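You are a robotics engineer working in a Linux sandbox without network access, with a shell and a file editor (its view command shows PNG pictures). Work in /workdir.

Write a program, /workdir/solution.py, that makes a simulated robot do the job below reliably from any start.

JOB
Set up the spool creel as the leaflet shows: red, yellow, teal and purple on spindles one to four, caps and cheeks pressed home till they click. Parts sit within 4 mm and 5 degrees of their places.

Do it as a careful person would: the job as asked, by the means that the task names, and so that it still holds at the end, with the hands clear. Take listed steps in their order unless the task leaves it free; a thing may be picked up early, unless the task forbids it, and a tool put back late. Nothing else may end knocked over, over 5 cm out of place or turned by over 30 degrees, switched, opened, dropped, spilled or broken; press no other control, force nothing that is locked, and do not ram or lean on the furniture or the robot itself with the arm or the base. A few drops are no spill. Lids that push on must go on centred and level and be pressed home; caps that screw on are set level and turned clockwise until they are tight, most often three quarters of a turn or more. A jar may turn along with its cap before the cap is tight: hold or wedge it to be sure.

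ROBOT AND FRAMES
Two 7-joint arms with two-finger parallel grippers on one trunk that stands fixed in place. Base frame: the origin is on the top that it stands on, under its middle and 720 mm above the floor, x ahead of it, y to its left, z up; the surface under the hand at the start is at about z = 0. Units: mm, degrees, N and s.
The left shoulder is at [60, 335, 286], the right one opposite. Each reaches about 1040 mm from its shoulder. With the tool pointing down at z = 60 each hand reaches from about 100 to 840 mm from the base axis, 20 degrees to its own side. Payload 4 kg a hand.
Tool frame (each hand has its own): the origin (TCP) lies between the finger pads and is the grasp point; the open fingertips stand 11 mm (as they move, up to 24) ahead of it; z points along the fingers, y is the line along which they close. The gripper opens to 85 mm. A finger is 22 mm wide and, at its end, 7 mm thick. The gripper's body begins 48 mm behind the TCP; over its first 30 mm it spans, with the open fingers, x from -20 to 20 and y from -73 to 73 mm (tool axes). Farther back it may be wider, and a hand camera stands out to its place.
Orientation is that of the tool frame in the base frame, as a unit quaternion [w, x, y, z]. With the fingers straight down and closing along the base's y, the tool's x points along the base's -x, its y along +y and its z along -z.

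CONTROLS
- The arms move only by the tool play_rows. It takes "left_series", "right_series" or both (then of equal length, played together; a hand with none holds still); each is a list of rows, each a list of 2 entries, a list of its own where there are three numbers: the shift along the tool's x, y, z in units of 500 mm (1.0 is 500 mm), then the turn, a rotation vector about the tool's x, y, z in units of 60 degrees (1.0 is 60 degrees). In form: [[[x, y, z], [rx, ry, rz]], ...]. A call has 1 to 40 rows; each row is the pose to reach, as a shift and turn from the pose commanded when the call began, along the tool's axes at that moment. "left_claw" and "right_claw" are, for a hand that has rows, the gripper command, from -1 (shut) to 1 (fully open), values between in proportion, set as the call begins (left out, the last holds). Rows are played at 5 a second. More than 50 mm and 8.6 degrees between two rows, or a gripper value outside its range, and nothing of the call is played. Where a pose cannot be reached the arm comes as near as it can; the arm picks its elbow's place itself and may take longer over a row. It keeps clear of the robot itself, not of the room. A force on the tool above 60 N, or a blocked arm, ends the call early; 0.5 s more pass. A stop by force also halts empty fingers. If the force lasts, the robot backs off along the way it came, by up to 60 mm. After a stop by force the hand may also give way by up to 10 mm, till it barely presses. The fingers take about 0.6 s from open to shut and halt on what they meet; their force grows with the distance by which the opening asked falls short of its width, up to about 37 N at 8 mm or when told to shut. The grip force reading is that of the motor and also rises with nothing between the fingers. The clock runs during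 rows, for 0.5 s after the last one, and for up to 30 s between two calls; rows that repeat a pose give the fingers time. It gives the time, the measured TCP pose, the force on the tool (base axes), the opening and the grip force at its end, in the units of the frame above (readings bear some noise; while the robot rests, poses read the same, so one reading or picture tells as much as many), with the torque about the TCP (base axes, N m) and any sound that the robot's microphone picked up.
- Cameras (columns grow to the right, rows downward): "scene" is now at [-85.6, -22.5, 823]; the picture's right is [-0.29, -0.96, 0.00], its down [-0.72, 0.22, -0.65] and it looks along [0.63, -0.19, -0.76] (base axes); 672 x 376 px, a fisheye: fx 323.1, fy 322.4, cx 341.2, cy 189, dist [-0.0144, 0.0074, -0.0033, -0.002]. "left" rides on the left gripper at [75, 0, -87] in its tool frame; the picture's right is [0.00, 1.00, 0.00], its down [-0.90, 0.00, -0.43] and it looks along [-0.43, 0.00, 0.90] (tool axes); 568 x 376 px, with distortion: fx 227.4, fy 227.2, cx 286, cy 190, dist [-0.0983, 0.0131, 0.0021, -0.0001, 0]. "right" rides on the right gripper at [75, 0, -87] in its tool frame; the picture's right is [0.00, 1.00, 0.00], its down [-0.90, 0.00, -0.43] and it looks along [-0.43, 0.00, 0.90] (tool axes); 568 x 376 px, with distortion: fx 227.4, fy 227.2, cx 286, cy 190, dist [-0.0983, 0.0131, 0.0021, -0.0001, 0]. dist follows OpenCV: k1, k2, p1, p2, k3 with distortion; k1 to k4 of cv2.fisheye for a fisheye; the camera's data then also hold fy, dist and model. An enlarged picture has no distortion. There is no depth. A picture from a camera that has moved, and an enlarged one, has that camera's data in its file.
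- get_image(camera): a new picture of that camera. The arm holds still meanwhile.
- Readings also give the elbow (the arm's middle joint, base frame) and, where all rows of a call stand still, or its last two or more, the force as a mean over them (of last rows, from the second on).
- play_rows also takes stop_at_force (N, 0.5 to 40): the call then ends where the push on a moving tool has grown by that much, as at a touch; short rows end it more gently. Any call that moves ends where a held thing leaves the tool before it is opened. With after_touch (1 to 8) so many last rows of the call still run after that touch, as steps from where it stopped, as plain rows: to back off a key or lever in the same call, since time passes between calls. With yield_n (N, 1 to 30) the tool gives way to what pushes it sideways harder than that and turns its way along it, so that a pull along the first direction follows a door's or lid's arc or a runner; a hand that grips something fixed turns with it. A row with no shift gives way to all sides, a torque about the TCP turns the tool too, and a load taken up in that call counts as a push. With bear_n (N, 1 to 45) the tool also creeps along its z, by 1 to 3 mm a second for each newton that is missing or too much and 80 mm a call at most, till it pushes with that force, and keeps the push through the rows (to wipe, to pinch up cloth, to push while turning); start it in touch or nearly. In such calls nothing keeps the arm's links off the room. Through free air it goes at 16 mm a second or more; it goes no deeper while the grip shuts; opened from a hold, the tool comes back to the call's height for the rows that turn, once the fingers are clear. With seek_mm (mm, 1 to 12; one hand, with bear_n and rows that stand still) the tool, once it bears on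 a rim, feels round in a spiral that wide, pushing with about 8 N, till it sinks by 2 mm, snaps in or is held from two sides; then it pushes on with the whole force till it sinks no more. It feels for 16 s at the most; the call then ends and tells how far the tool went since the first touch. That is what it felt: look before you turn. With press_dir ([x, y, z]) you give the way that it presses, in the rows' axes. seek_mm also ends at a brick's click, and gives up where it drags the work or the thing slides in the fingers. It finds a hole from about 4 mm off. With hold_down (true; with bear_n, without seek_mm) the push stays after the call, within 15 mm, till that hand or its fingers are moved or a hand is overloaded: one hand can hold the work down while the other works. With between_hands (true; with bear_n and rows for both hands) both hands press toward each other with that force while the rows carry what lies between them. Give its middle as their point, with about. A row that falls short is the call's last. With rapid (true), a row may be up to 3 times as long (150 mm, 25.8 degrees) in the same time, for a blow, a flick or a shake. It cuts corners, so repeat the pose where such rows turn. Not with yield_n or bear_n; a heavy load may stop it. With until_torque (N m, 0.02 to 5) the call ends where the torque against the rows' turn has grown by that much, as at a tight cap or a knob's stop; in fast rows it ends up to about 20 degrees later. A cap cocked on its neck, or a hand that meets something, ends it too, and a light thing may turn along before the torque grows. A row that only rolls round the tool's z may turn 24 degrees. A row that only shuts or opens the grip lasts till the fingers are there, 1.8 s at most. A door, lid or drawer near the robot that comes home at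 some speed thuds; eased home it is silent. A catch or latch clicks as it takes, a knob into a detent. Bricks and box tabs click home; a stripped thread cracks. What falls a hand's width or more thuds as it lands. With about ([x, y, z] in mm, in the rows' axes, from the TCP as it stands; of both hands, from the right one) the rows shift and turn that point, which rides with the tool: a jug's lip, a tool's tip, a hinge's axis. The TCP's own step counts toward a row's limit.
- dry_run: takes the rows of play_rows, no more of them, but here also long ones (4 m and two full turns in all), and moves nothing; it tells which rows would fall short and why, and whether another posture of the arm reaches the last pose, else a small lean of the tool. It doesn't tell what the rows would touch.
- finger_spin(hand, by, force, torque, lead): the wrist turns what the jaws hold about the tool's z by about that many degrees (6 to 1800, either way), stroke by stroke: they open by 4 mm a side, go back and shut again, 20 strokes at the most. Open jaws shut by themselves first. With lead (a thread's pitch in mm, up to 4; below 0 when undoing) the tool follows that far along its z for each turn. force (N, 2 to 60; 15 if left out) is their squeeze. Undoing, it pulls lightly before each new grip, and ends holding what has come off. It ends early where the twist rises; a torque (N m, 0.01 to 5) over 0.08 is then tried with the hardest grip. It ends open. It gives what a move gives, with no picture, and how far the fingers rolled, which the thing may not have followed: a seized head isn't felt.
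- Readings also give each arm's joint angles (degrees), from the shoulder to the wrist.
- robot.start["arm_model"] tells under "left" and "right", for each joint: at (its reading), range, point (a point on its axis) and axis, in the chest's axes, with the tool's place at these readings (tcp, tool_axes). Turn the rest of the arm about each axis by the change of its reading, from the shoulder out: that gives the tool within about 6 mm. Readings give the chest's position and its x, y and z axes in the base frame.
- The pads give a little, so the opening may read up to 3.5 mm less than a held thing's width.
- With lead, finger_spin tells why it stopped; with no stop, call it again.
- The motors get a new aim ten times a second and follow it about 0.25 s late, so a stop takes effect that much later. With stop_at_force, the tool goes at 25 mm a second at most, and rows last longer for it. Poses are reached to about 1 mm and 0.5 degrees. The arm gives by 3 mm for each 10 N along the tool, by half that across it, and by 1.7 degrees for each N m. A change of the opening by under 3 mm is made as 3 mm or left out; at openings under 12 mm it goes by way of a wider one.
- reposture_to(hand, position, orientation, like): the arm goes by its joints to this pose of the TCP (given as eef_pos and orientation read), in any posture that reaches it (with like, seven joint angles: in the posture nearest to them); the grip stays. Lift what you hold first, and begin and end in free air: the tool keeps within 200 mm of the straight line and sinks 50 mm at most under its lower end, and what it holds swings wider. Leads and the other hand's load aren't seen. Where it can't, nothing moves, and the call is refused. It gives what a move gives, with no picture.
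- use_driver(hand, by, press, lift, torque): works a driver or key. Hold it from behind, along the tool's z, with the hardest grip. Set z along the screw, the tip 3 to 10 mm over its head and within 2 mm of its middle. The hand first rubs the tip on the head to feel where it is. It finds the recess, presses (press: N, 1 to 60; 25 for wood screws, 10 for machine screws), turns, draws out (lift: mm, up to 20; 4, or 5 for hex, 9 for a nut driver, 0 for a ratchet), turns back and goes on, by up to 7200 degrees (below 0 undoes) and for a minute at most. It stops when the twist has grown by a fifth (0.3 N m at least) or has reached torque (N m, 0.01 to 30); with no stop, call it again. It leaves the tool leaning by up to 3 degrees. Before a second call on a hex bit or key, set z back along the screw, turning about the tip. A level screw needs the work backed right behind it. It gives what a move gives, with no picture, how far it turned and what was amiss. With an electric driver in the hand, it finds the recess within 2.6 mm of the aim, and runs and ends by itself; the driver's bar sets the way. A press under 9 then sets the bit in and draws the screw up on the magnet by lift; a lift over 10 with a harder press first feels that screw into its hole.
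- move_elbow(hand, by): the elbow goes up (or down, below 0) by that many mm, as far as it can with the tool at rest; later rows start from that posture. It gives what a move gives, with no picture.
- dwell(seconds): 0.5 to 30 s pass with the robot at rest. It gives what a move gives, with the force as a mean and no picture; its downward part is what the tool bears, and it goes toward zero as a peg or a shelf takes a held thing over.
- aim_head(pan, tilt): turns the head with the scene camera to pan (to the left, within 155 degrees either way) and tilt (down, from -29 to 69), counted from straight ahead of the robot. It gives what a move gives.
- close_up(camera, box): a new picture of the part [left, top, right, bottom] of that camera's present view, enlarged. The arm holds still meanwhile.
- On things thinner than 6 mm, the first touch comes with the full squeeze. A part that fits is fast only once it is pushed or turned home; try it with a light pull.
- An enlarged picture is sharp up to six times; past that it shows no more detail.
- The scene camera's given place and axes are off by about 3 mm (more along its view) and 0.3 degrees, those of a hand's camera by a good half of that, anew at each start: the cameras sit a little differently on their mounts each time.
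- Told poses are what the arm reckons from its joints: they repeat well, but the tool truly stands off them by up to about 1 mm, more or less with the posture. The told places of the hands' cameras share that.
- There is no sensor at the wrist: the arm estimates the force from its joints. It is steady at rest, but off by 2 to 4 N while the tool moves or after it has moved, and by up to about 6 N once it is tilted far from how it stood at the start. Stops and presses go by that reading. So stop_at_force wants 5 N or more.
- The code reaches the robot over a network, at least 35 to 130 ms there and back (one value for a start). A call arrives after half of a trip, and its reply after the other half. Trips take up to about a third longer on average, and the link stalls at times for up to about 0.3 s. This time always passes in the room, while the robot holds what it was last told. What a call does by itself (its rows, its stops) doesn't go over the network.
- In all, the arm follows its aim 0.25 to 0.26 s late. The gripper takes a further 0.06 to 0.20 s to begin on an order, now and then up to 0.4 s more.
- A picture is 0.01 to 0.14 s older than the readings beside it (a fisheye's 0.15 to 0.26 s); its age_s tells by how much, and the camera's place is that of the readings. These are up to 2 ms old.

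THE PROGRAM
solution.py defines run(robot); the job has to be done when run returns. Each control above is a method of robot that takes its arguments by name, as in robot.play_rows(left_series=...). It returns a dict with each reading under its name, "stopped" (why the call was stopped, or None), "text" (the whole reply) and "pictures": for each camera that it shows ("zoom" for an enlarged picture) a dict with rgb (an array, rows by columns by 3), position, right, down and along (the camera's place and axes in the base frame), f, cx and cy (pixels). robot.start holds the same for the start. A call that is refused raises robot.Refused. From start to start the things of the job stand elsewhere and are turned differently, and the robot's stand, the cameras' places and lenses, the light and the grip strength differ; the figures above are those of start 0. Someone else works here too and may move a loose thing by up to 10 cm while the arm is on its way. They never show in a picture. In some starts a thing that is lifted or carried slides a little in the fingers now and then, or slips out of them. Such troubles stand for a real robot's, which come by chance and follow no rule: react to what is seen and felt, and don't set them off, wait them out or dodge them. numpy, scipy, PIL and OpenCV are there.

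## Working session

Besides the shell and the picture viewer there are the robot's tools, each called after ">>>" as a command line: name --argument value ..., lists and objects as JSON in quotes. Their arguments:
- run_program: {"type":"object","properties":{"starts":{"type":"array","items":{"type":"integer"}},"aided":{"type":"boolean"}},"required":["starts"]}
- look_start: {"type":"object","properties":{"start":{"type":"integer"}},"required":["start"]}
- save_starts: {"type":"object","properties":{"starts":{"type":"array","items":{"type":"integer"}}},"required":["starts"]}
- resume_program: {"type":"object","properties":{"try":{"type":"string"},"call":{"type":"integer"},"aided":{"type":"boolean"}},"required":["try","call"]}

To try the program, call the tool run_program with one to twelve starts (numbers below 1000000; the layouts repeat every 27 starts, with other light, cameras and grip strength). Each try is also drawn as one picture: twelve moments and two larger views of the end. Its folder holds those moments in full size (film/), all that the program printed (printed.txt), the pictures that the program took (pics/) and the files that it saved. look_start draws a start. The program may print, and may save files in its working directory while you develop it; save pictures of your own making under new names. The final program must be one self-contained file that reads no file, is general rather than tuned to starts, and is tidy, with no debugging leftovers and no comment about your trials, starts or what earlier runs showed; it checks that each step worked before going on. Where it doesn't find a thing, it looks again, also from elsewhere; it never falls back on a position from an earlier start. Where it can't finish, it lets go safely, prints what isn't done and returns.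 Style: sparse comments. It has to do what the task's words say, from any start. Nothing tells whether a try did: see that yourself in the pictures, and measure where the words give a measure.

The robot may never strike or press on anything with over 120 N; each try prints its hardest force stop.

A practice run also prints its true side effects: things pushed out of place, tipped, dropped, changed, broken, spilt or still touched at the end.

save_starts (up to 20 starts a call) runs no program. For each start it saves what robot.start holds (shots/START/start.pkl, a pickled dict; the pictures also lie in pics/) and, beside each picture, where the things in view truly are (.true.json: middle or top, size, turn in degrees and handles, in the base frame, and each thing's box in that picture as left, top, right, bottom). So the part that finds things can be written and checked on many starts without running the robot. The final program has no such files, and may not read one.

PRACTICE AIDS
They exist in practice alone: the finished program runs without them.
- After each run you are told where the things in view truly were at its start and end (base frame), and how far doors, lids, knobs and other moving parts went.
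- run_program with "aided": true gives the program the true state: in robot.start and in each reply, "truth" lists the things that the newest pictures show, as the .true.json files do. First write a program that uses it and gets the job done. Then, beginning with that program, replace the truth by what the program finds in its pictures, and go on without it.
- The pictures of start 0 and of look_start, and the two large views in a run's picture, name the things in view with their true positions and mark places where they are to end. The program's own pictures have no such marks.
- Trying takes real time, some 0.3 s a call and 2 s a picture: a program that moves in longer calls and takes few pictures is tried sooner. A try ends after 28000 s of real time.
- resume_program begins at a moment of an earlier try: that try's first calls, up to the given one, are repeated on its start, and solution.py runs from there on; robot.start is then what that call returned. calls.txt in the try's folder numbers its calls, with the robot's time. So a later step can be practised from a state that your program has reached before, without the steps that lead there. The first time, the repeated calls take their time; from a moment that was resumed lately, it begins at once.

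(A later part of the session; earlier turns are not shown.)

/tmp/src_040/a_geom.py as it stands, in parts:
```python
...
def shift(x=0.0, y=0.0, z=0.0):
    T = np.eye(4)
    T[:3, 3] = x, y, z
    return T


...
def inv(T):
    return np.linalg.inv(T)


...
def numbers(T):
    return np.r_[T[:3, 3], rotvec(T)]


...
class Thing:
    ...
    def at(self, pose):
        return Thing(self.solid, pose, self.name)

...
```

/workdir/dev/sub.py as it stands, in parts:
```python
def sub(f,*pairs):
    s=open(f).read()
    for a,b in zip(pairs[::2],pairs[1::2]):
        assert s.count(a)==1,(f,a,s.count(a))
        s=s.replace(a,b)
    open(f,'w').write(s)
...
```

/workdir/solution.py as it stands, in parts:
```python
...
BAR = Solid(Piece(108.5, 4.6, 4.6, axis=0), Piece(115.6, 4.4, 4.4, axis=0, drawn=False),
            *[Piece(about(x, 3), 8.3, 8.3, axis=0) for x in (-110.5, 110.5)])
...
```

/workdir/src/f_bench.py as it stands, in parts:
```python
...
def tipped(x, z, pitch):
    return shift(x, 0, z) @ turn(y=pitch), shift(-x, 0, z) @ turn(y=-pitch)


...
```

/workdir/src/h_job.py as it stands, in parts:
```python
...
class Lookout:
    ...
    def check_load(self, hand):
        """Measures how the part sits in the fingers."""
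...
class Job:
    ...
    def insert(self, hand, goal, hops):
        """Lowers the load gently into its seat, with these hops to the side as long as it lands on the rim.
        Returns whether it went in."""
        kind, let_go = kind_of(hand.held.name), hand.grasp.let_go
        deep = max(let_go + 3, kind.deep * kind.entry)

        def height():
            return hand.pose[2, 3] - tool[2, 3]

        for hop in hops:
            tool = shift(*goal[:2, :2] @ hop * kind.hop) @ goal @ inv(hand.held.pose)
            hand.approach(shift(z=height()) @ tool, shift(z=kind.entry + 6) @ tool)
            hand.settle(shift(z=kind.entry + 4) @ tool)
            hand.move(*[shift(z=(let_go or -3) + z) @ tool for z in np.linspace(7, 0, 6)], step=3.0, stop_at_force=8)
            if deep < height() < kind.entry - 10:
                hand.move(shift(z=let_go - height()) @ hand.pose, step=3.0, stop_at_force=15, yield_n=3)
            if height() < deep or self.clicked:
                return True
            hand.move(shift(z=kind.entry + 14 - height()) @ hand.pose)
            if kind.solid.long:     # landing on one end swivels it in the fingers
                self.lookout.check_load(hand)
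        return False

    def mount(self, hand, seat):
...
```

```bash
cd /workdir; cat src/b_parts.py; sed -n 1,110p src/f_bench.py; cat /tmp/x.py; cat dev/resume.sh; grep "HELD\|insert [0-9.]*s\|!!" runs/044_start24/log.txt | head -70
```

```text
# ---------------------------------------------------------------- the kit's parts, each in its own frame

DECK, TIP = 24.0, 115.6
SPINDLES = [(x, 47.0) for x in (-105, -35, 35, 105)]
SLOTS = [(x, -40.0) for x in (-100, 100)]
PEGS = [(x, 0.0) for x in (-81, -27, 27, 81)]
YARNS = ("red", "yellow", "teal", "purple")
CHEEK_PLACES = [(-65.0, 95.0), (45.0, 95.0)]


def about(middle, half):
    return middle - half, middle + half


BASE = Solid(Piece(145, 80, (0, DECK)),
             *[Piece(about(x, 4), about(y, 4), (DECK - 1, TIP - 2.3), axis=2) for x, y in SPINDLES],
             *[Piece(about(x, 2.5), about(y, 2.5), (TIP - 3, TIP), axis=2) for x, y in SPINDLES],
             *[Piece(about(x, 6.27), about(y, 20.3), (10, DECK), cut=True) for x, y in SLOTS], step=3)
WASHER = Solid(Piece(18.95, 18.95, (0, 5), axis=2), Piece(4.6, 4.6, (0, 5), axis=2, cut=True))
SPOOL = Solid(Piece(26, 26, (0, 5), axis=2), Piece(24.4, 24.4, (1, 69), axis=2), Piece(26, 26, (65, 70), axis=2),
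              Piece(5.1, 5.1, (0, 70), axis=2, cut=True))
CAP = Solid(Piece(10.4, 10.4, (0, 15.8), axis=2), Piece(7.5, 7.5, (15, 17.8), axis=2, drawn=False),
            Piece(4.4, 4.4, (15, 19.8), axis=2), Piece(4.2, 4.2, (0, 12), axis=2, cut=True), step=1)
CHEEK = Solid(Piece(36, 6, (0, 12)), Piece(20, 6, (-13, 1), drawn=False),
              *[Piece(about(x, 16.2), 6, (12, 36.3)) for x in (-19.8, 19.8)],
              *[Piece(about(s * x, half - inset), 6, (36.3, top)) for s in (-1, 1)
                for x, half in ((9.55, 5.95), (31.25, 4.75)) for inset, top in ((0, 54.3), (1.5, 58.3))])
REED = Solid(Piece(107.7, 3, (0, 61.6)), *[Piece(about(x, 3), 7.2, (0, 61.6)) for x in (-110.5, 110.5)], step=3)
BAR = Solid(Piece(108.5, 4.6, 4.6, axis=0), Piece(115.6, 4.4, 4.4, axis=0, drawn=False),
            *[Piece(about(x, 3), 8.3, 8.3, axis=0) for x in (-110.5, 110.5)])
BOARD = Solid(Piece(110, (-35, 85), (0, 8)),
              *[Piece(about(x, r), r, (7, top), axis=2, drawn=False)
                for x, _ in PEGS for r, top in ((3, 28), (8, 16))], step=3)
RACK = Solid(Piece(115, 120, (0, 6)), Piece(110, (79, 111), (5, 20), drawn=False),
             *[Piece(about(x, 6), (-110, 50), (5, 28), drawn=False) for x in (-60, 60)], step=3)
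LEAFLET = Solid(Easel(215, (-104, 100), (0, 275), drawn=False))


# ---------------------------------------------------------------- how each kind of part is handled

@dataclasses.dataclass
class Grasp:
    pose: np.ndarray        # of the tool in the part's frame
    width: float
    opening: float          # of the fingers as they come down
    cost: float
    let_go: float           # height over the seat at which the fingers open


def grasps(width, height, depth, tilts, cost=0.0, let_go=0.0, ways=(np.eye(4),)):
    """Grasps whose fingertips reach depth beyond the point at that height on the part's axis, the best tilt first.
    They close along the part's y, unless other ways are given."""
    return [Grasp(shift(z=height) @ way @ pointing_down(0, tilt) @ shift(z=depth - fingertip(width)),
                  width, width + spare, cost + 0.7 * rank + extra, let_go)
            for way in ways for spare, extra in ((13, 0), (5, 25)) for rank, tilt in enumerate(tilts)]


@dataclasses.dataclass
class Kind:
    solid: Solid
    grasps: list
    turns: np.ndarray       # that leave the part the same
    free: tuple             # 0 for the turn that can't be seen
    entry: float            # height over its seat at which it meets the spindle, slot or notch
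    flat: np.ndarray        # how it lies when it has fallen over
    deep: float = 0.4       # the share of that height under which it counts as in
    hop: float = 2.5        # the step in which it feels for the way in
    slide: tuple = (2.5, 0.4, 2)    # how it may shift in the fingers: along them, across and down
    swivel: float = 1.2     # and how it may turn between the pads
    slack: float = 7.0      # how much the fingers open to let go
    least: float = 0.63     # the share of its outline that has to show before it counts as found
    clicks: bool = False
    askew: tuple = ()       # how it may lie when it has half missed its seat

    @property
    def upright(self):
        return shift(z=-self.solid.low[2])


def tipped(x, z, pitch):
    return shift(x, 0, z) @ turn(y=pitch), shift(-x, 0, z) @ turn(y=-pitch)


ANY_WAY = np.array([turn(z=yaw) for yaw in range(0, 360, 15)])
TWO_WAYS = ANY_WAY[::12]
EITHER_END = np.concatenate([ANY_WAY, shift(z=70) @ turn(x=180) @ ANY_WAY])
ROLLED = np.concatenate([TWO_WAYS @ turn(x=roll) for roll in (0, -8, 8, -14, 14, -20, 20, -28, 28)])
ROUND, ANGULAR = (1, 1, 1, 1, 1, 0), (1, 1, 1, 1, 1, 1)
SLANTS = (45, -45, 55, -35, 35, -55, 90)
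EDGEWISE, ENDWISE = [turn(z=90)], [turn(x=roll) @ shift(x) for x in (0, -6, 6) for roll in (90, -90)]
GRASPS = {
    "washer": [*grasps(38, 2.5, 3, (32, 26, 40), let_go=6), *grasps(38, 0, 0.5, (0,), 12, let_go=25),
               *grasps(38, 2.5, 0, (-20, -35, 50), 30, let_go=25)],
    "spool": [*grasps(51.5, 55, 15, (0, 12, -12, 25, 38)), *grasps(49, 40, 12, SLANTS, 8),
              *grasps(70, 35, 8, (0,), 15, ways=ENDWISE[:1])],
    "cap": [*grasps(21, 10, 6, (0, 12, -12)), *grasps(21, 11.5, 2.5, SLANTS + (25, -25), 8),
            *grasps(21, 9, 2.5, (90, -90), 20, ways=[shift(z=-5), shift(z=5)]),
            *grasps(19.8, 9.9, 3, (0,), 20, ways=ENDWISE), *grasps(21, 7, 2.5, (135, -135, 125, -125), 20),
            *grasps(24, 9, 3, (0,), 50, ways=[turn(x=roll) for roll in (45, -45, 135, -135)])],
    "cheek": [*grasps(12, 45, 15, (0, 12, -12, 25, 38)), *grasps(12, 28, -10, (45, -45, 55, -55), 12),
              *grasps(72, 32, -1.5, (45, -45, 135, -135), 12, ways=EDGEWISE),
              *grasps(72, 28, 1.5, (90, -90, 70, -70, 110, -110), 20, ways=EDGEWISE),
              *grasps(40, -13, 1.5, (90, -90, 70, -70, 110, -110), 20, ways=EDGEWISE),
              *grasps(71.3, 22.6, 1.5, (0, 20, -20), 20, ways=ENDWISE[:2])],
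    "reed": [*grasps(6, 48, 14, (20, 28, 12, 0)),
             *grasps(61.6, 30.8, 5.5, (0, -15), 20, ways=[shift(-70) @ turn(x=roll) for roll in (90, -90)])],
    "bar": [*grasps(9.5, 0, 6, (12, 0, 22), let_go=3),
            *grasps(9.5, 0, 2, (0, 20, -20), 30, let_go=3, ways=[shift(x) for x in (0, -45, 45, -88, 88)])],
}
KINDS = {
    "washer": Kind(WASHER, GRASPS["washer"], ANY_WAY, ROUND, TIP - 25.5, np.eye(4)),
    "spool": Kind(SPOOL, GRASPS["spool"], EITHER_END, ROUND, TIP - 30, shift(-35, 0, 24.6) @ turn(y=90)),
    "cap": Kind(CAP, GRASPS["cap"], ANY_WAY, ROUND, TIP - 103.5, shift(-10, 0, 10.4) @ turn(y=90),
                deep=0.65, least=0.72, clicks=True),
    "cheek": Kind(CHEEK, GRASPS["cheek"], TWO_WAYS, ANGULAR, 14, shift(z=6) @ turn(x=-90),
                  deep=0.65, hop=1.4, slide=(1.2, 0.4, 1.5), swivel=0.5, clicks=True, askew=tipped(0, 10, 19)),
    "reed": Kind(REED, GRASPS["reed"], TWO_WAYS, ANGULAR, 46, shift(0, -31, 7.2) @ turn(x=-90),
                 slide=(1, 0.4, 5), swivel=0.5, askew=tipped(0, 10, 6) + tipped(20, -6, -3.5)),
    "bar": Kind(BAR, GRASPS["bar"], ROLLED, (1, 1, 1, 0, 1, 1), 22, shift(z=8.3),
                deep=0.27, hop=2.8, slide=(0.5, 0.4, 1), swivel=2.5, slack=3,
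                askew=tipped(0, 10, 6) + tipped(23, -13, -10)),
}
OFF_SHADOW = [shift(*5 * T[:2, 0]) for T in ANY_WAY[::4]]    # a cap's shadow draws its pattern to one side
ALSO_RESTS = {"cap": [*OFF_SHADOW, *ANY_WAY[::2] @ KINDS["cap"].flat, shift(z=19.8) @ turn(x=180)],
              "cheek": [shift(z=36) @ turn(y=angle) @ shift(z=-22.6) for angle in (90, -90, 180)]}
STEPS = [*[("washer", shift(x, y, 25.5)) for x, y in SPINDLES],
         *[(yarn + " spool", shift(x, y, 30)) for yarn, (x, y) in zip(YARNS, SPINDLES)],
         *[("cap", shift(x, y, 103.5)) for x, y in SPINDLES],
         *[("cheek", shift(x, y, 24.5) @ turn(z=90)) for x, y in SLOTS],
         ("reed", shift(0, -40, 36.5)),
         *[("bar", shift(0, y, 65.5)) for y in (-19, -61)]]
IN_RACK = [*[("cheek", shift(x, y, 19.5)) for x, y in CHEEK_PLACES], ("reed", shift(0, -85, 16)),
           *[("bar", shift(0, y, 21)) for y in (25.5, -29.5)]]
FIXTURES = {"leaflet": LEAFLET, "base": BASE, "rack": RACK, "board": BOARD}
TABLE, WIDTH = ((-60, 740), (-800, 800)), 1236


def kind_of(name):
    return KINDS[name.split()[-1]]


def new_part(name, pose):
    return Thing(kind_of(name).solid, pose, name)


def misplacement(part, seat):
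_load0 = _load
def _load(job):
    _load0(job); b = job.bench; h = job.hands[0]
    bar = [p for p in b.racked if p.name == 'bar'][0]; b.forget(bar)
    h.grasp = KINDS['bar'].grasps[0]; h.held = bar.at(inv(h.grasp.pose) @ shift(_OFF))
_check = Lookout.check_load
def _check2(self, hand):
    _check(self, hand)
    tr = _T['truth']; tr = tr.get('things', tr) if isinstance(tr, dict) else tr
    log('HELD', numbers(hand.grasp.pose @ hand.held.pose), [t for t in tr if 'bar' in t['name'] and t['centre'][2] > 100])
Lookout.check_load = _check2
_OFF = 0
TRIES = 4
_OFF = 3.0
_fetch0 = Job.fetch
def _fetch3(self, *a):
    _fetch0(self, *a); h = self.holder; h.held = h.held.at(h.held.pose @ shift(-3.0))
Job.fetch = _fetch3
#!/bin/bash
# resume.sh RUN CALL [extra files]: dev build that begins with the state dumped at that call
cd /workdir; r=$1; n=$2; shift 2
python3 -c "
import base64,zlib
print('import base64, zlib; _STATE = pickle.loads(zlib.decompress(base64.b64decode(%r)))' % base64.b64encode(zlib.compress(open('runs/$r/state/$n.pkl','rb').read())))" > /tmp/state.py
dev/build.sh dev/log.py /tmp/state.py "$@"
1066.8 #482 HELD [ 2.94  0.36  0.15  0.   -2.95 -0.47] [{'name': 'tension bar', 'centre': [179.0, 160.0, 147.0], 'size': [17.0, 17.0, 231.0], 'yaw': -81.0, 'tilt': 90, 'foot_top_z': [136.0, 157.0]}]
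1077.8 #489 HELD [ 2.79  0.35  0.17 -0.01 -5.76 -0.4 ] [{'name': 'tension bar', 'centre': [199.0, 142.0, 103.0], 'size': [17.0, 17.0, 231.0], 'yaw': -82.0, 'tilt': 96, 'foot_top_z': [82.0, 124.0]}]
1077.8 #489 insert 0.3s !! MISS 35.8
1082.4 #492 HELD [ 2.3   0.58  0.61 -0.02 -6.57 -0.3 ] [{'name': 'tension bar', 'centre': [172.0, 163.0, 150.0], 'size': [17.0, 17.0, 231.0], 'yaw': -82.0, 'tilt': 93, 'foot_top_z': [133.0, 166.0]}]
1093.9 #499 HELD [ 2.43  0.62  0.33 -0.03 -9.21 -0.24] [{'name': 'tension bar', 'centre': [199.0, 142.0, 104.0], 'size': [17.0, 17.0, 231.0], 'yaw': -82.0, 'tilt': 96, 'foot_top_z': [82.0, 125.0]}]
1095.5 #500 !! insert Bump the hand met something
1099.0 #503 HELD [ 2.08  0.74  0.68 -0.03 -9.83 -0.29] [{'name': 'tension bar', 'centre': [167.0, 164.0, 154.0], 'size': [17.0, 17.0, 231.0], 'yaw': -82.0, 'tilt': 93, 'foot_top_z': [139.0, 170.0]}]
1109.1 #509 HELD [  1.96   0.67   0.78  -0.02 -11.05  -0.49] [{'name': 'tension bar', 'centre': [199.0, 140.0, 104.0], 'size': [17.0, 17.0, 231.0], 'yaw': -82.0, 'tilt': 94, 'foot_top_z': [86.0, 122.0]}]
1109.1 #509 insert 0.3s !! MISS 36.6
1114.3 #512 HELD [  1.58   0.55   1.18  -0.04 -11.39  -0.25] [{'name': 'tension bar', 'centre': [178.0, 160.0, 149.0], 'size': [17.0, 17.0, 231.0], 'yaw': -82.0, 'tilt': 93, 'foot_top_z': [134.0, 164.0]}]
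1126.6 #520 HELD [  1.64   0.42   1.03  -0.04 -14.72  -0.31] [{'name': 'tension bar', 'centre': [199.0, 142.0, 104.0], 'size': [17.0, 17.0, 231.0], 'yaw': -82.0, 'tilt': 96, 'foot_top_z': [82.0, 126.0]}]
1135.7 #527 HELD [  1.78   0.48   0.79  -0.06 -14.47  -0.18] [{'name': 'tension bar', 'centre': [203.0, 142.0, 104.0], 'size': [17.0, 17.0, 231.0], 'yaw': -82.0, 'tilt': 93, 'foot_top_z': [88.0, 119.0]}]
1143.5 #533 HELD [  1.97   0.58   0.43  -0.07 -16.66  -0.15] [{'name': 'tension bar', 'centre': [197.0, 141.0, 105.0], 'size': [17.0, 17.0, 231.0], 'yaw': -82.0, 'tilt': 96, 'foot_top_z': [83.0, 127.0]}]
1151.3 #539 HELD [  1.96   0.66   0.32  -0.08 -17.39  -0.05] [{'name': 'tension bar', 'centre': [201.0, 143.0, 105.0], 'size': [17.0, 17.0, 231.0], 'yaw': -82.0, 'tilt': 94, 'foot_top_z': [88.0, 122.0]}]
1152.9 #540 !! insert Bump the hand met something
1154.3 #541 !! aim Awkward the bar can't be set down as it is held
1216.0 #566 HELD [-2.23 -1.06 -3.66  0.   -2.56  0.18] [{'name': 'tension bar', 'centre': [215.0, 122.0, 146.0], 'size': [17.0, 17.0, 231.0], 'yaw': -82.0, 'tilt': 90, 'foot_top_z': [136.0, 157.0]}]
1229.4 #575 HELD [-1.96 -1.66 -3.87  0.   -0.04 -0.05] [{'name': 'tension bar', 'centre': [200.0, 141.0, 102.0], 'size': [17.0, 17.0, 231.0], 'yaw': -83.0, 'tilt': 96, 'foot_top_z': [81.0, 123.0]}]
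1229.4 #575 insert 0.2s !! MISS 32.7
1241.6 #579 HELD [-2.21  0.11 -3.55  0.01  1.34 -0.23] [{'name': 'tension bar', 'centre': [184.0, 165.0, 151.0], 'size': [17.0, 17.0, 231.0], 'yaw': 98.0, 'tilt': 93, 'foot_top_z': [135.0, 166.0]}]
1253.0 #586 HELD [-2.56  0.8  -3.35  0.03  4.41  0.68] [{'name': 'tension bar', 'centre': [204.0, 142.0, 102.0], 'size': [17.0, 17.0, 231.0], 'yaw': 98.0, 'tilt': 96, 'foot_top_z': [80.0, 124.0]}]
1261.0 #592 HELD [-2.55  0.79 -3.26  0.03  7.89  1.09] [{'name': 'tension bar', 'centre': [207.0, 142.0, 103.0], 'size': [17.0, 17.0, 231.0], 'yaw': 97.0, 'tilt': 96, 'foot_top_z': [81.0, 125.0]}]
1266.7 #595 insert 0.5s height 3.8
1303.6 #614 HELD [-2.74  0.83 -2.61  0.46 -3.61 -0.42] [{'name': 'tension bar', 'centre': [192.0, 121.0, 146.0], 'size': [17.0, 17.0, 231.0], 'yaw': -81.0, 'tilt': 90, 'foot_top_z': [135.0, 158.0]}]
1316.1 #622 HELD [-2.37 -1.03 -5.63  0.46 -4.66 -0.46] [{'name': 'tension bar', 'centre': [211.0, 100.0, 104.0], 'size': [17.0, 17.0, 231.0], 'yaw': -81.0, 'tilt': 84, 'foot_top_z': [82.0, 127.0]}]
1316.1 #622 insert 0.5s !! MISS 32.5
1329.0 #626 HELD [-2.33 -2.48 -5.67  0.48 -1.22 -0.68] [{'name': 'tension bar', 'centre': [221.0, 77.0, 151.0], 'size': [17.0, 17.0, 231.0], 'yaw': 101.0, 'tilt': 83, 'foot_top_z': [125.0, 176.0]}]
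1343.3 #636 HELD [-2.09 -2.42 -5.98  0.49  1.9  -0.41] [{'name': 'tension bar', 'centre': [205.0, 98.0, 102.0], 'size': [17.0, 17.0, 231.0], 'yaw': 101.0, 'tilt': 84, 'foot_top_z': [78.0, 126.0]}]
1351.0 #642 HELD [-1.98 -1.92 -6.02  0.51  5.45 -0.14] [{'name': 'tension bar', 'centre': [203.0, 98.0, 103.0], 'size': [17.0, 17.0, 231.0], 'yaw': 99.0, 'tilt': 84, 'foot_top_z': [79.0, 126.0]}]
1359.1 #648 HELD [ -2.49   1.4  -11.38   0.55  10.35   0.69] [{'name': 'tension bar', 'centre': [208.0, 99.0, 104.0], 'size': [17.0, 17.0, 231.0], 'yaw': 99.0, 'tilt': 85, 'foot_top_z': [83.0, 125.0]}]
1364.8 #651 insert 1.0s height 4.6
```

```bash
cd /workdir; cat > /tmp/e.py <<'EOF'
import sys; sys.path.insert(0,'/workdir/dev')
from sub import sub
sub('src/h_job.py', '''            if kind.solid.long:     # landing on one end swivels it in the fingers
                self.lookout.check_load(hand)
        return False
''', '''            if kind.solid is BAR:
                self.realign(hand)
        return False

    def realign(self, hand):
        """A bar that lands on a collar swivels in the fingers, which tells the way that it is off lengthwise."""
        before = hand.held.pose
        self.lookout.check_load(hand)
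        swivel = numbers(inv(before) @ hand.held.pose)[4]
        if abs(swivel) > 1:
            hand.held = hand.held.at(hand.held.pose @ shift(np.copysign(2.5, swivel)))
''')
sub('src/h_job.py', "shift(*goal[:2, :2] @ hop * kind.hop)", "shift(*goal[:2, :2] @ np.multiply(hop, kind.hop))")
sub('src/f_bench.py', "    hop: float = 2.5        # the step in which it feels for the way in\n", "    hop: tuple = (2.5, 2.5)     # the steps in which it feels for the way in, along its x and y\n")
sub('src/f_bench.py', "deep=0.65, hop=1.4, slide=(1.2, 0.4, 1.5), swivel=0.5, clicks=True, askew=tipped(0, 10, 19)),", "deep=0.65, hop=(1.4, 1.4), slide=(1.2, 0.4, 1.5), swivel=0.5, clicks=True, askew=tipped(0, 10, 19)),")
sub('src/f_bench.py', "deep=0.27, hop=2.8, slide", "deep=0.27, hop=(0, 2.5), slide")
EOF
python3 /tmp/e.py; grep -n "def numbers" -A5 src/a_geom.py; awk 'length>120{print FILENAME": "FNR}' src/*.py; dev/resume.sh 041_start24 480 /tmp/x.py; python3 -m py_compile solution.py
```

```text
59:def numbers(T):
60-    return np.r_[T[:3, 3], rotvec(T)]
61-
62-
63-def pose_of(six):
64-    return shift(*six[:3]) @ turn(*six[3:])
```

>>> resume_program --try "040_start24" --call 522 --aided true

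```text
start 24: the program ran to its end; ended at 1178 s after 63 calls; force stops 0; side effects: none; picture: runs/045_start24/film.png
truly, at the start (base frame, mm): creel base middle [199.0, 161.0, 58.0], turned 9.0 degrees; felt brake washer middle [232.0, 416.0, 19.0], turned -91.0 degrees; red yarn spool middle [437.0, 301.0, 35.0], turned -84.0 degrees; felt brake washer middle [286.0, 415.0, 19.0], turned -91.0 degrees; yellow yarn spool middle [319.0, 9.0, 35.0], turned -78.0 degrees; felt brake washer middle [340.0, 414.0, 19.0], turned -91.0 degrees; teal yarn spool middle [404.0, 552.0, 35.0], turned -60.0 degrees; felt brake washer middle [394.0, 413.0, 19.0], turned -91.0 degrees; purple yarn spool middle [463.0, 207.0, 35.0], turned 17.0 degrees; tension bar middle [252.0, -238.0, 21.0], turned -81.0 degrees; tension bar middle [261.0, -292.0, 21.0], turned -81.0 degrees; reed middle [269.0, -347.0, 47.0], turned 9.0 degrees; stop cap middle [333.0, 557.0, 10.0], turned 153.0 degrees; stop cap middle [370.0, 485.0, 18.0], turned 122.0 degrees; stop cap middle [342.0, 320.0, 10.0], turned -134.0 degrees; slotted cheek middle [178.0, -179.0, 43.0], turned -81.0 degrees
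truly, at the end (base frame, mm): creel base middle [199.0, 161.0, 58.0], turned 9.0 degrees; red yarn spool middle [87.0, 192.0, 65.0], turned -81.0 degrees; yellow yarn spool middle [158.0, 203.0, 65.0], turned -84.0 degrees; teal yarn spool middle [228.0, 213.0, 65.0], turned -171.0 degrees; purple yarn spool middle [297.0, 223.0, 65.0], turned -34.0 degrees; tension bar middle [201.0, 142.0, 66.0], turned -81.0 degrees; tension bar middle [207.0, 101.0, 66.0], turned 99.0 degrees; reed middle [205.0, 121.0, 68.0], turned -171.0 degrees; stop cap middle [227.0, 212.0, 113.0], turned 71.0 degrees; stop cap middle [296.0, 223.0, 113.0], turned 70.0 degrees; stop cap middle [88.0, 192.0, 113.0], turned 124.0 degrees; stop cap middle [158.0, 202.0, 113.0], turned -124.0 degrees; slotted cheek middle [106.0, 106.0, 47.0], turned -171.0 degrees; slotted cheek middle [304.0, 136.0, 47.0], turned 8.0 degrees
The creel is set up.
sim 1178 s, 543 calls, cpu 9
```

```bash
cd /workdir; grep "HELD\|insert [0-9.]*s\|!!" runs/045_start24/log.txt | cut -c1-230
```

```text
1066.8 #482 HELD [ 2.94  0.36  0.15  0.   -2.95 -0.47] [{'name': 'tension bar', 'centre': [179.0, 160.0, 147.0], 'size': [17.0, 17.0, 231.0], 'yaw': -81.0, 'tilt': 90, 'foot_top_z': [136.0, 157.0]}]
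1080.2 #491 HELD [ 2.77  0.51  0.13 -0.01 -5.63 -0.37] [{'name': 'tension bar', 'centre': [198.0, 142.0, 103.0], 'size': [17.0, 17.0, 231.0], 'yaw': -82.0, 'tilt': 96, 'foot_top_z': [81.0, 125.0]}]
1080.2 #491 insert 0.3s !! MISS 35.7
1084.7 #494 HELD [ 0.16  0.66  0.05 -0.01 -7.94 -0.61] [{'name': 'tension bar', 'centre': [174.0, 163.0, 150.0], 'size': [17.0, 17.0, 231.0], 'yaw': -82.0, 'tilt': 93, 'foot_top_z': [133.0, 166.0]}]
1096.8 #500 insert 0.0s height 5.8
1134.0 #518 HELD [-3.31 -1.59  0.19  0.25  2.07 -0.61] [{'name': 'tension bar', 'centre': [221.0, 80.0, 146.0], 'size': [17.0, 17.0, 231.0], 'yaw': -82.0, 'tilt': 90, 'foot_top_z': [134.0, 157.0]}]
1146.7 #527 HELD [-3.32 -1.67  0.3   0.29  5.85 -0.17] []
1146.7 #527 insert 0.4s !! MISS 36.1
1151.4 #530 HELD [-0.82 -1.67  0.11  0.27 10.82 -0.64] [{'name': 'tension bar', 'centre': [220.0, 88.0, 151.0], 'size': [17.0, 17.0, 231.0], 'yaw': -82.0, 'tilt': 91, 'foot_top_z': [138.0, 163.0]}]
1161.2 #535 insert 0.0s height 3.5
```

```bash
cd /workdir; dev/build.sh; python3 -m py_compile solution.py; python3 -m pyflakes solution.py 2>&1 | head; awk 'length>120{print FILENAME": "FNR}' solution.py; grep -n "open(\"\|open('\|pickle\|truth\|print(" solution.py; cat src/a_geom.py src/c_view.py src/c_xfind.py
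```

```text
python3.13: No module named pyflakes
1878:                print(f"The {hand.side} hand stays where it is: {hiccup}.")
1887:        print(f"Stopped: {reason}.")
1890:    print("Not done: " + ", ".join(missing) + "." if missing else "The creel is set up.")
"""Sets up the spool creel: washers, spools, caps, cheeks, reed and tension bars, in the leaflet's order."""
import contextlib
import dataclasses
import functools
import itertools
import re

import cv2
import numpy as np
from scipy.ndimage import gaussian_filter1d
from scipy.optimize import least_squares
from scipy.spatial.transform import Rotation

UP = np.array([0.0, 0.0, 1.0])


# ---------------------------------------------------------------- poses (4 x 4, mm and degrees)

def shift(x=0.0, y=0.0, z=0.0):
    T = np.eye(4)
    T[:3, 3] = x, y, z
    return T


def turn(x=0.0, y=0.0, z=0.0):
    T = np.eye(4)
    T[:3, :3] = Rotation.from_rotvec([x, y, z], degrees=True).as_matrix()
    return T


def inv(T):
    return np.linalg.inv(T)


def apply(T, points):
    return np.asarray(points, float) @ T[:3, :3].T + T[:3, 3]


def rotvec(T):
    return Rotation.from_matrix(T[:3, :3]).as_rotvec(degrees=True)


def unit(v):
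    return v / np.maximum(np.linalg.norm(v, axis=-1, keepdims=True), 1e-9)


def yaw_of(T):
    return np.degrees(np.arctan2(T[1, 0], T[0, 0]))


def lean_of(T):
    return np.degrees(np.arccos(np.clip(T[2, 2], -1, 1)))


def apart(A, B):
    return np.linalg.norm(A[:3, 3] - B[:3, 3])


def numbers(T):
    return np.r_[T[:3, 3], rotvec(T)]


def pose_of(six):
    return shift(*six[:3]) @ turn(*six[3:])


def blend(A, B, t):
    T = A @ turn(*rotvec(inv(A) @ B) * t)
    T[:3, 3] = A[:3, 3] + (B[:3, 3] - A[:3, 3]) * t
    return T


# ---------------------------------------------------------------- shapes

class Piece:
    """A box, or a cylinder along one axis, between two corners; a cut one is taken out of its solid."""

    def __init__(self, x, y, z, axis=None, cut=False, drawn=True):
        span = np.array([(-s, s) if np.isscalar(s) else s for s in (x, y, z)], float)
        self.middle, self.half = span.mean(1), np.ptp(span, axis=1) / 2
        self.axis, self.cut, self.drawn = axis, cut, drawn

    def distance(self, points):
        p = np.abs(points - self.middle)
        if self.axis is None:
            d = p - self.half
        else:
            a, b, c = self.axis, (self.axis + 1) % 3, (self.axis + 2) % 3
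            d = np.stack([p[..., a] - self.half[a], np.hypot(p[..., b], p[..., c]) - self.half[b]], -1)
        return np.linalg.norm(np.maximum(d, 0), axis=-1) + np.minimum(d.max(-1), 0)

    def creases(self, step):
        """Yields points, their tangents and two normals of the faces that meet there."""
        E = np.eye(3)
        if self.axis is None:
            for a, s, t in itertools.product(range(3), (-1, 1), (-1, 1)):
                u, v = E[(a + 1) % 3] * s, E[(a + 2) % 3] * t
                points = self.middle + (u + v) * self.half + self.along(a, step)
                yield [np.broadcast_to(w, points.shape) for w in (points, E[a], u, v)]
            return
        a, radius = self.axis, self.half[(self.axis + 1) % 3]
        angle = np.linspace(0, 2 * np.pi, max(24, int(2 * np.pi * radius / step)), endpoint=False)[:, None]
        out = np.cos(angle) * E[(a + 1) % 3] + np.sin(angle) * E[(a + 2) % 3]
        for s in (-1, 1):
            points = self.middle + out * radius + E[a] * s * self.half[a]
            yield [np.broadcast_to(w, points.shape) for w in (points, np.cross(E[a], out), out, E[a] * s)]

    def flanks(self, eye, step):
        """Yields the two lines where a cylinder's side turns away from the eye."""
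        axis, radius = np.eye(3)[self.axis], self.half[(self.axis + 1) % 3]
        to_eye = (eye - self.middle) * (1 - axis)
        cos = radius / max(np.linalg.norm(to_eye), 1e-6)
        for s in (-1, 1) if cos < 0.7 else ():
            out = unit(to_eye) * cos + np.cross(axis, unit(to_eye)) * s * np.sqrt(1 - cos ** 2)
            points = self.middle + out * radius + self.along(self.axis, step)
            yield [np.broadcast_to(w, points.shape) for w in (points, axis, out)]

    def along(self, a, step):
        n = max(2, int(2 * self.half[a] / step))
        return np.outer((2 * np.arange(n) + 1) / n - 1, np.eye(3)[a] * self.half[a])


class Easel(Piece):
    """A box whose side toward -y leans back by 30 degrees."""

    def distance(self, points):
        return np.maximum(super().distance(points), (points - self.middle + self.half) @ [0, -0.866, 0.5])


class Solid:
    def __init__(self, *pieces, step=2.0):
        self.pieces, self.step = pieces, step
        self.low = np.min([p.middle - p.half for p in pieces if not p.cut], 0)
        self.high = np.max([p.middle + p.half for p in pieces if not p.cut], 0)
        self.middle, self.radius = (self.low + self.high) / 2, np.linalg.norm(self.high - self.low) / 2
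        self.long = bool(self.high[0] > 10 * self.high[1])
        self.sharp = None

    def distance(self, points):
        d = np.min([p.distance(points) for p in self.pieces if not p.cut], 0)
        return np.max([d] + [0.02 - p.distance(points) for p in self.pieces if p.cut], 0)

    def outline(self, eye):
        """Points, tangents and outward directions of the edges that may show from the eye."""
        if self.sharp is None:
            found = [edge for p in self.pieces if p.drawn for edge in p.creases(self.step)]
            P, T, U, V = (np.concatenate(c) for c in zip(*found))
            sides = np.array([s * U + t * V for s in (-1, 1) for t in (-1, 1)])
            empty = self.distance(P + 0.2 * sides) > 0
            keep = empty.sum(0) % 2 == 1
            self.sharp = P[keep], T[keep], unit((sides * empty[..., None]).sum(0))[keep]
        lines = [line for p in self.pieces if p.drawn and p.axis is not None and not p.cut
                 for line in p.flanks(eye, self.step)]
        return [np.concatenate(c) for c in zip(self.sharp, *lines)]

    def balls(self):
        """Rows of x, y, z and radius that fill the solid, with the corners of its boxes."""
        rows = []
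        for p in self.pieces:
            if p.cut:
                continue
            r = p.half.min()
            n = np.ceil(2 * (p.half - r) / max(1.3 * r, 7)).astype(int) + 1
            grid = np.array(list(itertools.product(*map(np.linspace, r - p.half, p.half - r, n)))) + p.middle
            grid = grid[p.distance(grid) < 0.5 - r]
            rim = np.concatenate([edge[0][::1 if p.axis is None else 2] for edge in p.creases(1e3)])
            if p.axis is None:
                rim = p.middle + p.half * np.array(list(itertools.product((-1, 1), repeat=3)))
            rows += [np.c_[grid, np.full(len(grid), r)], np.c_[rim, np.zeros(len(rim))]]
        return np.concatenate(rows)


class Thing:
    def __init__(self, solid, pose, name=""):
        self.solid, self.pose, self.name = solid, pose, name

    @property
    def middle(self):
        return apply(self.pose, self.solid.middle)

    def at(self, pose):
        return Thing(self.solid, pose, self.name)

    def boxed(self, margin):
        return Thing(Solid(Piece(*zip(self.solid.low - margin, self.solid.high + margin))), self.pose)

    def corners(self):
        return apply(self.pose, list(itertools.product(*zip(self.solid.low, self.solid.high))))

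    def distance(self, points):
        return self.solid.distance((points - self.pose[:3, 3]) @ self.pose[:3, :3])

    def hides(self, points, eye):
        """Which of the points this thing hides from the eye."""
        to_eye, reach = unit(eye - points), np.linalg.norm(eye - points, axis=1)
        near = np.linalg.norm(np.cross(self.middle - points, to_eye), axis=1) < self.solid.radius
        live, gone, hidden = np.flatnonzero(near), np.zeros(len(points)), np.zeros(len(points), bool)
        for _ in range(60):
            if not len(live):
                break
            d = self.distance(points[live] + to_eye[live] * gone[live, None])
            hidden[live[d < 0]] = True
            gone[live] += np.maximum(d, 0.8)
            live = live[(d >= 0) & (gone[live] < reach[live])]
        return hidden


# ---------------------------------------------------------------- pictures

COLOURS = {
    "pale": ((0.03, -0.03, 0.55), (0.13, 0.13, 0.4)),
    "steel": ((0.05, -0.05, 0.3), (0.15, 0.15, 0.6)),
    "black": ((0.04, 0.0, -1.2), (0.14, 0.14, 0.5)),
    "orange": ((0.49, -0.44, -0.3), (0.12, 0.16, 0.45)),
    "wood": ((0.19, -0.37, 0.1), (0.11, 0.14, 0.55)),
    "brown": ((0.32, -0.26, -1.1), (0.14, 0.17, 0.5)),
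    "green": ((-0.47, -0.56, -0.7), (0.2, 0.22, 0.6)),
    "red": ((1.6, 0.2, -1.1), (0.45, 0.35, 0.8)),
    "yellow": ((0.3, -1.7, -0.8), (0.2, 0.45, 0.8)),
    "teal": ((-1.35, 0.0, -1.1), (0.5, 0.2, 0.8)),
    "purple": ((0.8, 0.82, -1.0), (0.3, 0.3, 0.8)),
}


def grid(x, y, step):
    return np.stack(np.meshgrid(np.arange(x[0], x[1] + step / 2, step), np.arange(y[0], y[1] + step / 2, step), 0.0,
                                indexing="ij"), -1)[:, :, 0]


class View:
    """An enlarged, undistorted picture and the camera that took it."""

    def __init__(self, picture, correction=np.eye(4), screens=()):
        self.rgb = np.ascontiguousarray(picture["rgb"])
        self.axes = np.array([picture[k] for k in ("right", "down", "along")], float) @ correction[:3, :3].T
        self.eye = apply(correction, picture["position"])
        self.f, self.centre = picture["f"], np.array([picture["cx"], picture["cy"]]) - 0.5
        self.size = np.array(self.rgb.shape[1::-1])
        self.screens = screens

    def project(self, points):
        p = (np.asarray(points, float) - self.eye) @ self.axes.T
        return p[..., :2] / np.maximum(p[..., 2:], 1e-3) * self.f + self.centre

    def on_level(self, pixels, z):
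        rays = (np.asarray(pixels, float) - self.centre) / self.f @ self.axes[:2] + self.axes[2]
        return self.eye + rays * (z - self.eye[2]) / np.minimum(rays[..., 2:], -1e-3)

    def inside(self, pixels, margin=0):
        return np.all((pixels >= margin) & (pixels <= self.size - 1 - margin), axis=-1)

    def sees(self, points, others=(), margin=0):
        seen = self.inside(self.project(points), margin)
        for thing in [*others, *self.screens]:
            seen[seen] = ~thing.hides(points[seen], self.eye)
        return seen

    def shows(self, thing, others):
        """The share of a thing that nothing else hides."""
        return self.sees(apply(thing.pose, thing.solid.balls[:, :3]), others, 3).mean()

    def tint(self, colour, thing, others):
        """From 0 to 1, how much of that colour shows where the thing would be."""
        core = apply(thing.pose, thing.solid.balls[thing.solid.balls[:, 3] > 0, :3])
        seen = core[self.sees(core, others)]
        return self.likeness(colour, seen[None]).mean() if len(seen) else 0.0

    def sample(self, pixels, image=None):
        pixels = pixels.astype(np.float32)
        return cv2.remap(self.rgb if image is None else image, pixels[..., 0], pixels[..., 1], cv2.INTER_LINEAR,
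                         borderMode=cv2.BORDER_REPLICATE)

    def tone(self):
        """Log red to green, blue to green and brightness, against the table's grey."""
        rgb = np.log(cv2.GaussianBlur(self.rgb.astype(np.float32), (0, 0), 0.6) + 3)
        tone = np.dstack([rgb[..., 0] - rgb[..., 1], rgb[..., 2] - rgb[..., 1], rgb.mean(2)])
        points = grid((0, 650), (-420, 480), 12.0)
        pixels = self.project(points)
        table = self.sample(pixels, tone)[self.inside(pixels)]
        if len(table) < 150:
            table = tone[::4, ::4].reshape(-1, 3)
        off = np.linalg.norm(table[:, :2] - [0.02, -0.06], axis=1)
        table = table[off <= max(0.17, np.percentile(off, 10))]
        return tone - np.median(table[table[:, 2] > np.percentile(table[:, 2], 75) - 0.7], 0)

    def likeness(self, colour, points):
        """From 0 to 1, how much the picture shows that colour at each point of a grid; glare washes colours out."""
        pixels = self.project(points)
        if colour == "contrast":
            slope = np.linalg.norm(np.gradient(self.sample(pixels, self.tone), axis=(0, 1)), axis=(0, -1))
            return slope / (slope + 0.08) * self.inside(pixels)
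        mean, stray = COLOURS[colour]
        glare = np.clip(self.sample(pixels)[..., 1:2] / 100 - 1.5, 0, 1) ** 2
        off = self.sample(pixels, self.tone) - mean * (1 - glare * (0.9, 0.5, 0))
        return np.exp(-0.5 * ((off / stray) ** 2).sum(-1)) * self.inside(pixels)


class Trace:
    """The edge strength across a thing's outline in one view, and how the outline moves with its pose."""

    def __init__(self, view, thing, frame, screens, spread):
        P, tangents, outward = thing.solid.outline(apply(inv(thing.pose), view.eye))
        P, tangents, outward = apply(thing.pose, P), tangents @ thing.pose[:3, :3].T, outward @ thing.pose[:3, :3].T
        scale = view.f / np.linalg.norm(P - view.eye, axis=1)
        along = view.project(P + 0.1 * tangents) - view.project(P)
        seen = view.sees(P + 0.35 * outward, screens, 3) & (np.linalg.norm(along, axis=1) > 0.02 * scale)
        P, along, self.scale = P[seen], unit(along[seen]), scale[seen]
        self.pixels, self.normals = view.project(P), along[:, ::-1] * [1, -1]

        def drift(moved):
            return ((view.project(moved) - self.pixels) * self.normals).sum(1) * 10

        self.slope = np.stack([drift(apply(frame @ pose_of(nudge) @ inv(frame), P)) for nudge in np.eye(6) * 0.1], 1)
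        self.swell = drift(P + 0.1 * outward[seen])
        self.reach = int(np.clip(2 * np.linalg.norm(self.slope * spread, axis=1).max(initial=0), 6, 150)) + 3
        self.strength = np.zeros((0, 2 * self.reach + 1))
        if len(P):
            line = self.pixels[:, None] + np.arange(-self.reach, self.reach + 1)[:, None] * self.normals[:, None]
            tone = 16 * np.sqrt(view.rgb.astype(np.float32) + 6)
            profile = np.mean([view.sample(line + along[:, None] * k, tone) for k in range(-2, 3)], 0)
            self.strength = np.linalg.norm(gaussian_filter1d(profile, 1.0, axis=1, order=1), axis=2)

    def score(self, steps, slack):
        """How well each of the pose steps lays the outline on edges."""
        edge = self.strength ** 2 / (self.strength ** 2 + 25)
        edge = gaussian_filter1d(edge, max(0.7, slack * np.median(self.scale)), axis=1)
        at = np.clip(np.rint(steps @ self.slope.T).astype(int) + self.reach, 0, 2 * self.reach)
        return edge[np.arange(len(edge)), at].sum(1) * np.sqrt(max(1.0, slack * np.median(self.scale)))

    def nearest_edges(self, step, slack):
        """For each outline point: where its edge is found (pixels), and a weight."""
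        s, n = self.strength, np.arange(len(self.strength))
        off = np.arange(1 - self.reach, self.reach) - (self.slope @ step)[:, None]
        peak = (s[:, 1:-1] >= s[:, :-2]) & (s[:, 1:-1] > s[:, 2:])
        width = np.maximum(0.8, slack * self.scale)[:, None]
        merit = peak * s[:, 1:-1] ** 2 / (s[:, 1:-1] ** 2 + 16) * np.exp(-0.5 * (off / width) ** 2)
        k = merit.argmax(1)
        a, b, c = s[n, k], s[n, k + 1], s[n, k + 2]
        return k + 1 - self.reach + np.clip((c - a) / np.maximum(4 * b - 2 * a - 2 * c, 1e-6), -1, 1), merit[n, k]


def fit(views, things, spread, others=()):
    """Lays the outline of a thing, or of several that move with the first, on the pictures' edges. spread tells how
    unsure its pose is, along and about its own axes. Returns the fitted pose and the share of the outline found,
    in which a long thing's ends count for a third."""
    things = things if isinstance(things, list) else [things]
    start, spread = things[0].pose, np.maximum(spread, 1e-3)
    random = np.random.default_rng(0)
    total = np.zeros(6)
    for width in (1.0, 0.3, 0.05):
        frame = start @ pose_of(total)
        here = [thing.at(frame @ inv(start) @ thing.pose) for thing in things]
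        traces = [Trace(view, thing, frame, [*here, *others], spread * width) for view in views for thing in here]
        traces = [t for t in traces if len(t.pixels) > 5]
        if not traces:
            return start, 0.0
        step, worth = np.zeros(6), min(1, 100 / sum(len(t.pixels) for t in traces))
        if width > 0.1:
            steps, size = np.zeros((1, 6)), spread * width
            for _ in range(5):
                slack = 0.35 * np.linalg.norm(size[:3]) / np.sqrt(3)
                tries = steps[random.integers(len(steps), size=2000)] + random.normal(size=(2000, 6)) * size
                tries = np.vstack([steps, tries])
                score = sum(t.score(tries, slack) for t in traces)
                score *= np.exp(-0.01 * (((tries + total) / spread) ** 2).sum(1))
                steps, size = tries[np.argsort(-score)[:30]], size * 0.5
            step = steps[0]
        for slack in (0.6, 0.6, 0.4, 0.4, 0.3, 0.3):
            A, b, found = np.diag(np.r_[spread, 0.2] ** -2), np.r_[-total / spread ** 2, 0], []
            for t in traces:
                offset, weight = t.nearest_edges(step, slack)
                found.append(weight)
                weight, slope = weight * worth / (0.6 ** 2 + (0.3 * t.scale) ** 2), np.c_[t.slope, t.swell]
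                A, b = A + slope.T @ (slope * weight[:, None]), b + slope.T @ (offset * weight)
            step = np.linalg.solve(A, b)[:6]
        total = numbers(pose_of(total) @ pose_of(step))
    found = np.concatenate(found) > 0.15
    ends = found[np.concatenate([np.abs(t.slope[:, 0]) > 0.4 * t.scale for t in traces])]
    shares = found.mean(), (ends.sum() + 3.6) / (len(ends) + 6)
    return start @ pose_of(total), np.average(shares, weights=(2, things[0].solid.long))


def best_of(fits):
    return max(fits, key=lambda found: found[1])


def best_fit(views, thing, spread, others=()):
    """A fit, with narrower and wider tries if much of the outline is missed."""
    pose, share = fit(views, thing, spread, others)
    if share < 0.85:
        pose, share = best_of([(pose, share), fit(views, thing, np.multiply(spread, 0.2), others)])
    if share < 0.8:
        starts = [fit(views, thing, np.multiply(spread, 4), others)[0]]
        starts += [pose @ shift(x) for x in (-24, -16, -8, 8, 16, 24) if thing.solid.long]
        wider = best_of(fit(views, thing.at(start), spread, others) for start in starts)
        if wider[1] > share + 0.08:
            return wider
    return pose, share


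# ---------------------------------------------------------------- finding things by their colours

def patch(x, y):
    return Solid(Piece(x, y, 1))


def ring(inner, outer):
    return Solid(Piece(outer, outer, 1, axis=2), *[Piece(inner, inner, 2, axis=2, cut=True)] * (inner > 0))


def border(x, y, inner, outer):
    def grown(by, **cut):
        return Piece(*[np.array((-s, s) if np.isscalar(s) else s) + (-by, by) for s in (x, y)], 1, **cut)
    return Solid(grown(outer), grown(inner, cut=True))


class Pattern:
    """Marks (colour, height, weight, area) that together tell a thing from above."""

    def __init__(self, *marks, step=2.0, yaws=(0,), least=0.4, spacing=20.0):
        self.marks, self.step, self.yaws, self.least, self.spacing = marks, step, yaws, least, spacing
        self.reach = step * np.ceil(max(np.linalg.norm(m[3].middle) + m[3].radius for m in marks) / step)

    def search(self, views, x, y, z=0.0):
        """Scores and poses within these spans of x and y, the best first."""
        around = grid((-self.reach, self.reach), (-self.reach, self.reach), self.step)
        points = grid(np.add(x, (-self.reach, self.reach)), np.add(y, (-self.reach, self.reach)), self.step)
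        maps = {(colour, height): np.max([view.likeness(colour, points + UP * (z + height)) for view in views], 0)
                for colour, height in {mark[:2] for mark in self.marks}}
        scores = 0
        for colour, height, weight, area in self.marks:
            shown = maps[colour, height].astype(np.float32)
            masks = [(area.distance(apply(turn(z=-yaw), around)) < 0).astype(np.float32) for yaw in self.yaws]
            scores += weight * np.array([cv2.matchTemplate(shown, mask / mask.sum(), cv2.TM_CCORR) for mask in masks])
        best, found = scores.max(0), []
        centres = points[len(around) // 2:, len(around) // 2:][:best.shape[0], :best.shape[1]]
        while best.max() > self.least and len(found) < 20:
            at = np.unravel_index(best.argmax(), best.shape)
            found.append((best[at], shift(*centres[at] + UP * z) @ turn(z=self.yaws[scores[:, at[0], at[1]].argmax()])))
            best[np.linalg.norm(centres - centres[at], axis=-1) < self.spacing] = -np.inf
        return found


ALL_ROUND = range(0, 360, 4)
PATTERNS = {
    "base": Pattern(("orange", DECK, 1, patch(143, 78)), ("orange", DECK, -0.7, border(145, 80, 4, 24)),
                    ("orange", DECK, -0.25, Solid(*[Piece(about(x, 6), about(y, 18), 1) for x, y in SLOTS])),
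                    step=4.0, yaws=ALL_ROUND, least=0.3, spacing=400),
    "rack": Pattern(("brown", 8, 1, patch(112, 117)), ("brown", 8, -0.5, border(115, 120, 4, 24)),
                    ("wood", 35, 0.5, Solid(*[Piece(about(x, 34), about(y, 6), 1) for x, y in CHEEK_PLACES])),
                    step=4.0, yaws=ALL_ROUND, least=0.4, spacing=400),
    "board": Pattern(("wood", 8, 0.8, patch(108, (25, 83))), ("wood", 8, -0.5, border(110, (-35, 85), 4, 20)),
                     ("green", 21, 0.8, Solid(*[Piece(about(x, 17), 17, 1, axis=2) for x, _ in PEGS])),
                     step=4.0, yaws=ALL_ROUND, least=0.8, spacing=400),
    "leaflet": Pattern(("pale", 10, 1, patch(205, (-96, -86))), ("pale", 0, -1, patch(205, (-118, -102))),
                       *[("pale", z, weight, Solid(*[Piece(about(s, 7), about(z * 0.58 - 96, 12), 1) for s in (-x, x)]))
                         for z in (30, 70) for x, weight in ((202, 0.3), (222, -0.3))],
                       step=4.0, yaws=range(-130, -49, 2), least=0.15, spacing=900),
    "far wall": Pattern(("pale", 0, 1, patch((10, 34), 140)), ("pale", 0, -1, patch((-24, 0), 140)),
                        step=4.0, least=-1, spacing=900),
    "side wall": Pattern(("pale", 0, 1, patch(160, (-34, -10))), ("pale", 0, -1, patch(160, (0, 24))),
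                         step=4.0, least=-1, spacing=900),
    "washer": Pattern(("green", 5, 1, ring(7, 17)), ("green", 5, -1, ring(24, 29)), least=0.35, spacing=30),
    "spool": Pattern(("wood", 70, 1, ring(8, 23)), ("wood", 70, -0.7, ring(0, 3.5)), ("wood", 70, -0.5, ring(30, 38)),
                     least=0.25, spacing=40),
    "cap": Pattern(("black", 10, 1, ring(0, 8)), ("black", 10, -1, ring(19, 25)), least=0.5, spacing=19),
    "cheek": Pattern(("wood", 55, 1, patch(34, 5)), ("wood", 55, -1, border(36, 6, 12, 20)),
                     yaws=range(0, 180, 6), least=0.4, spacing=30),
    "reed": Pattern(("black", 58, 1, patch(112, 2.5)), ("black", 58, -1, border(113, 3, 5, 11)),
                    yaws=range(180), least=0.25, spacing=12),
    "flat cheek": Pattern(("wood", 12, 1, patch(34, (2, 34))), ("wood", 12, 0.5, patch(18, (-12, -2))),
                          ("wood", 12, 0.5, Solid(*[Piece(about(x, 3.5), (38, 56), 1) for x in (-31, -9.5, 9.5, 31)])),
                          ("wood", 12, -1, border(36, (-14, 58), 4, 14)), yaws=range(0, 360, 6), least=0.6, spacing=30),
    "flat reed": Pattern(("black", 10, 1, border(107, 24, 0, 6)), ("black", 10, -0.7, border(113, 31, 3, 9)),
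                         yaws=range(0, 180, 2), least=0.2, spacing=15),
    "flat bar": Pattern(("pale", 8, 1, patch(112, 3.5)), ("contrast", 8, 1, patch(112, 5.5)),
                        *[(colour, 8, -1, border(112, 5, 4, 10)) for colour in ("pale", "contrast")],
                        yaws=range(180), least=0.25, spacing=12),
    **{f"flat {yarn} spool": Pattern((yarn, 40, 1, patch(28, 17)), (yarn, 30, -1, border(35, 26, 2, 12)),
                                     ("wood", 40, 0.5, Solid(*[Piece(about(x, 2.5), 17, 1) for x in (-32.5, 32.5)])),
                                     yaws=range(0, 180, 6), least=0.3, spacing=30) for yarn in YARNS},
}
```

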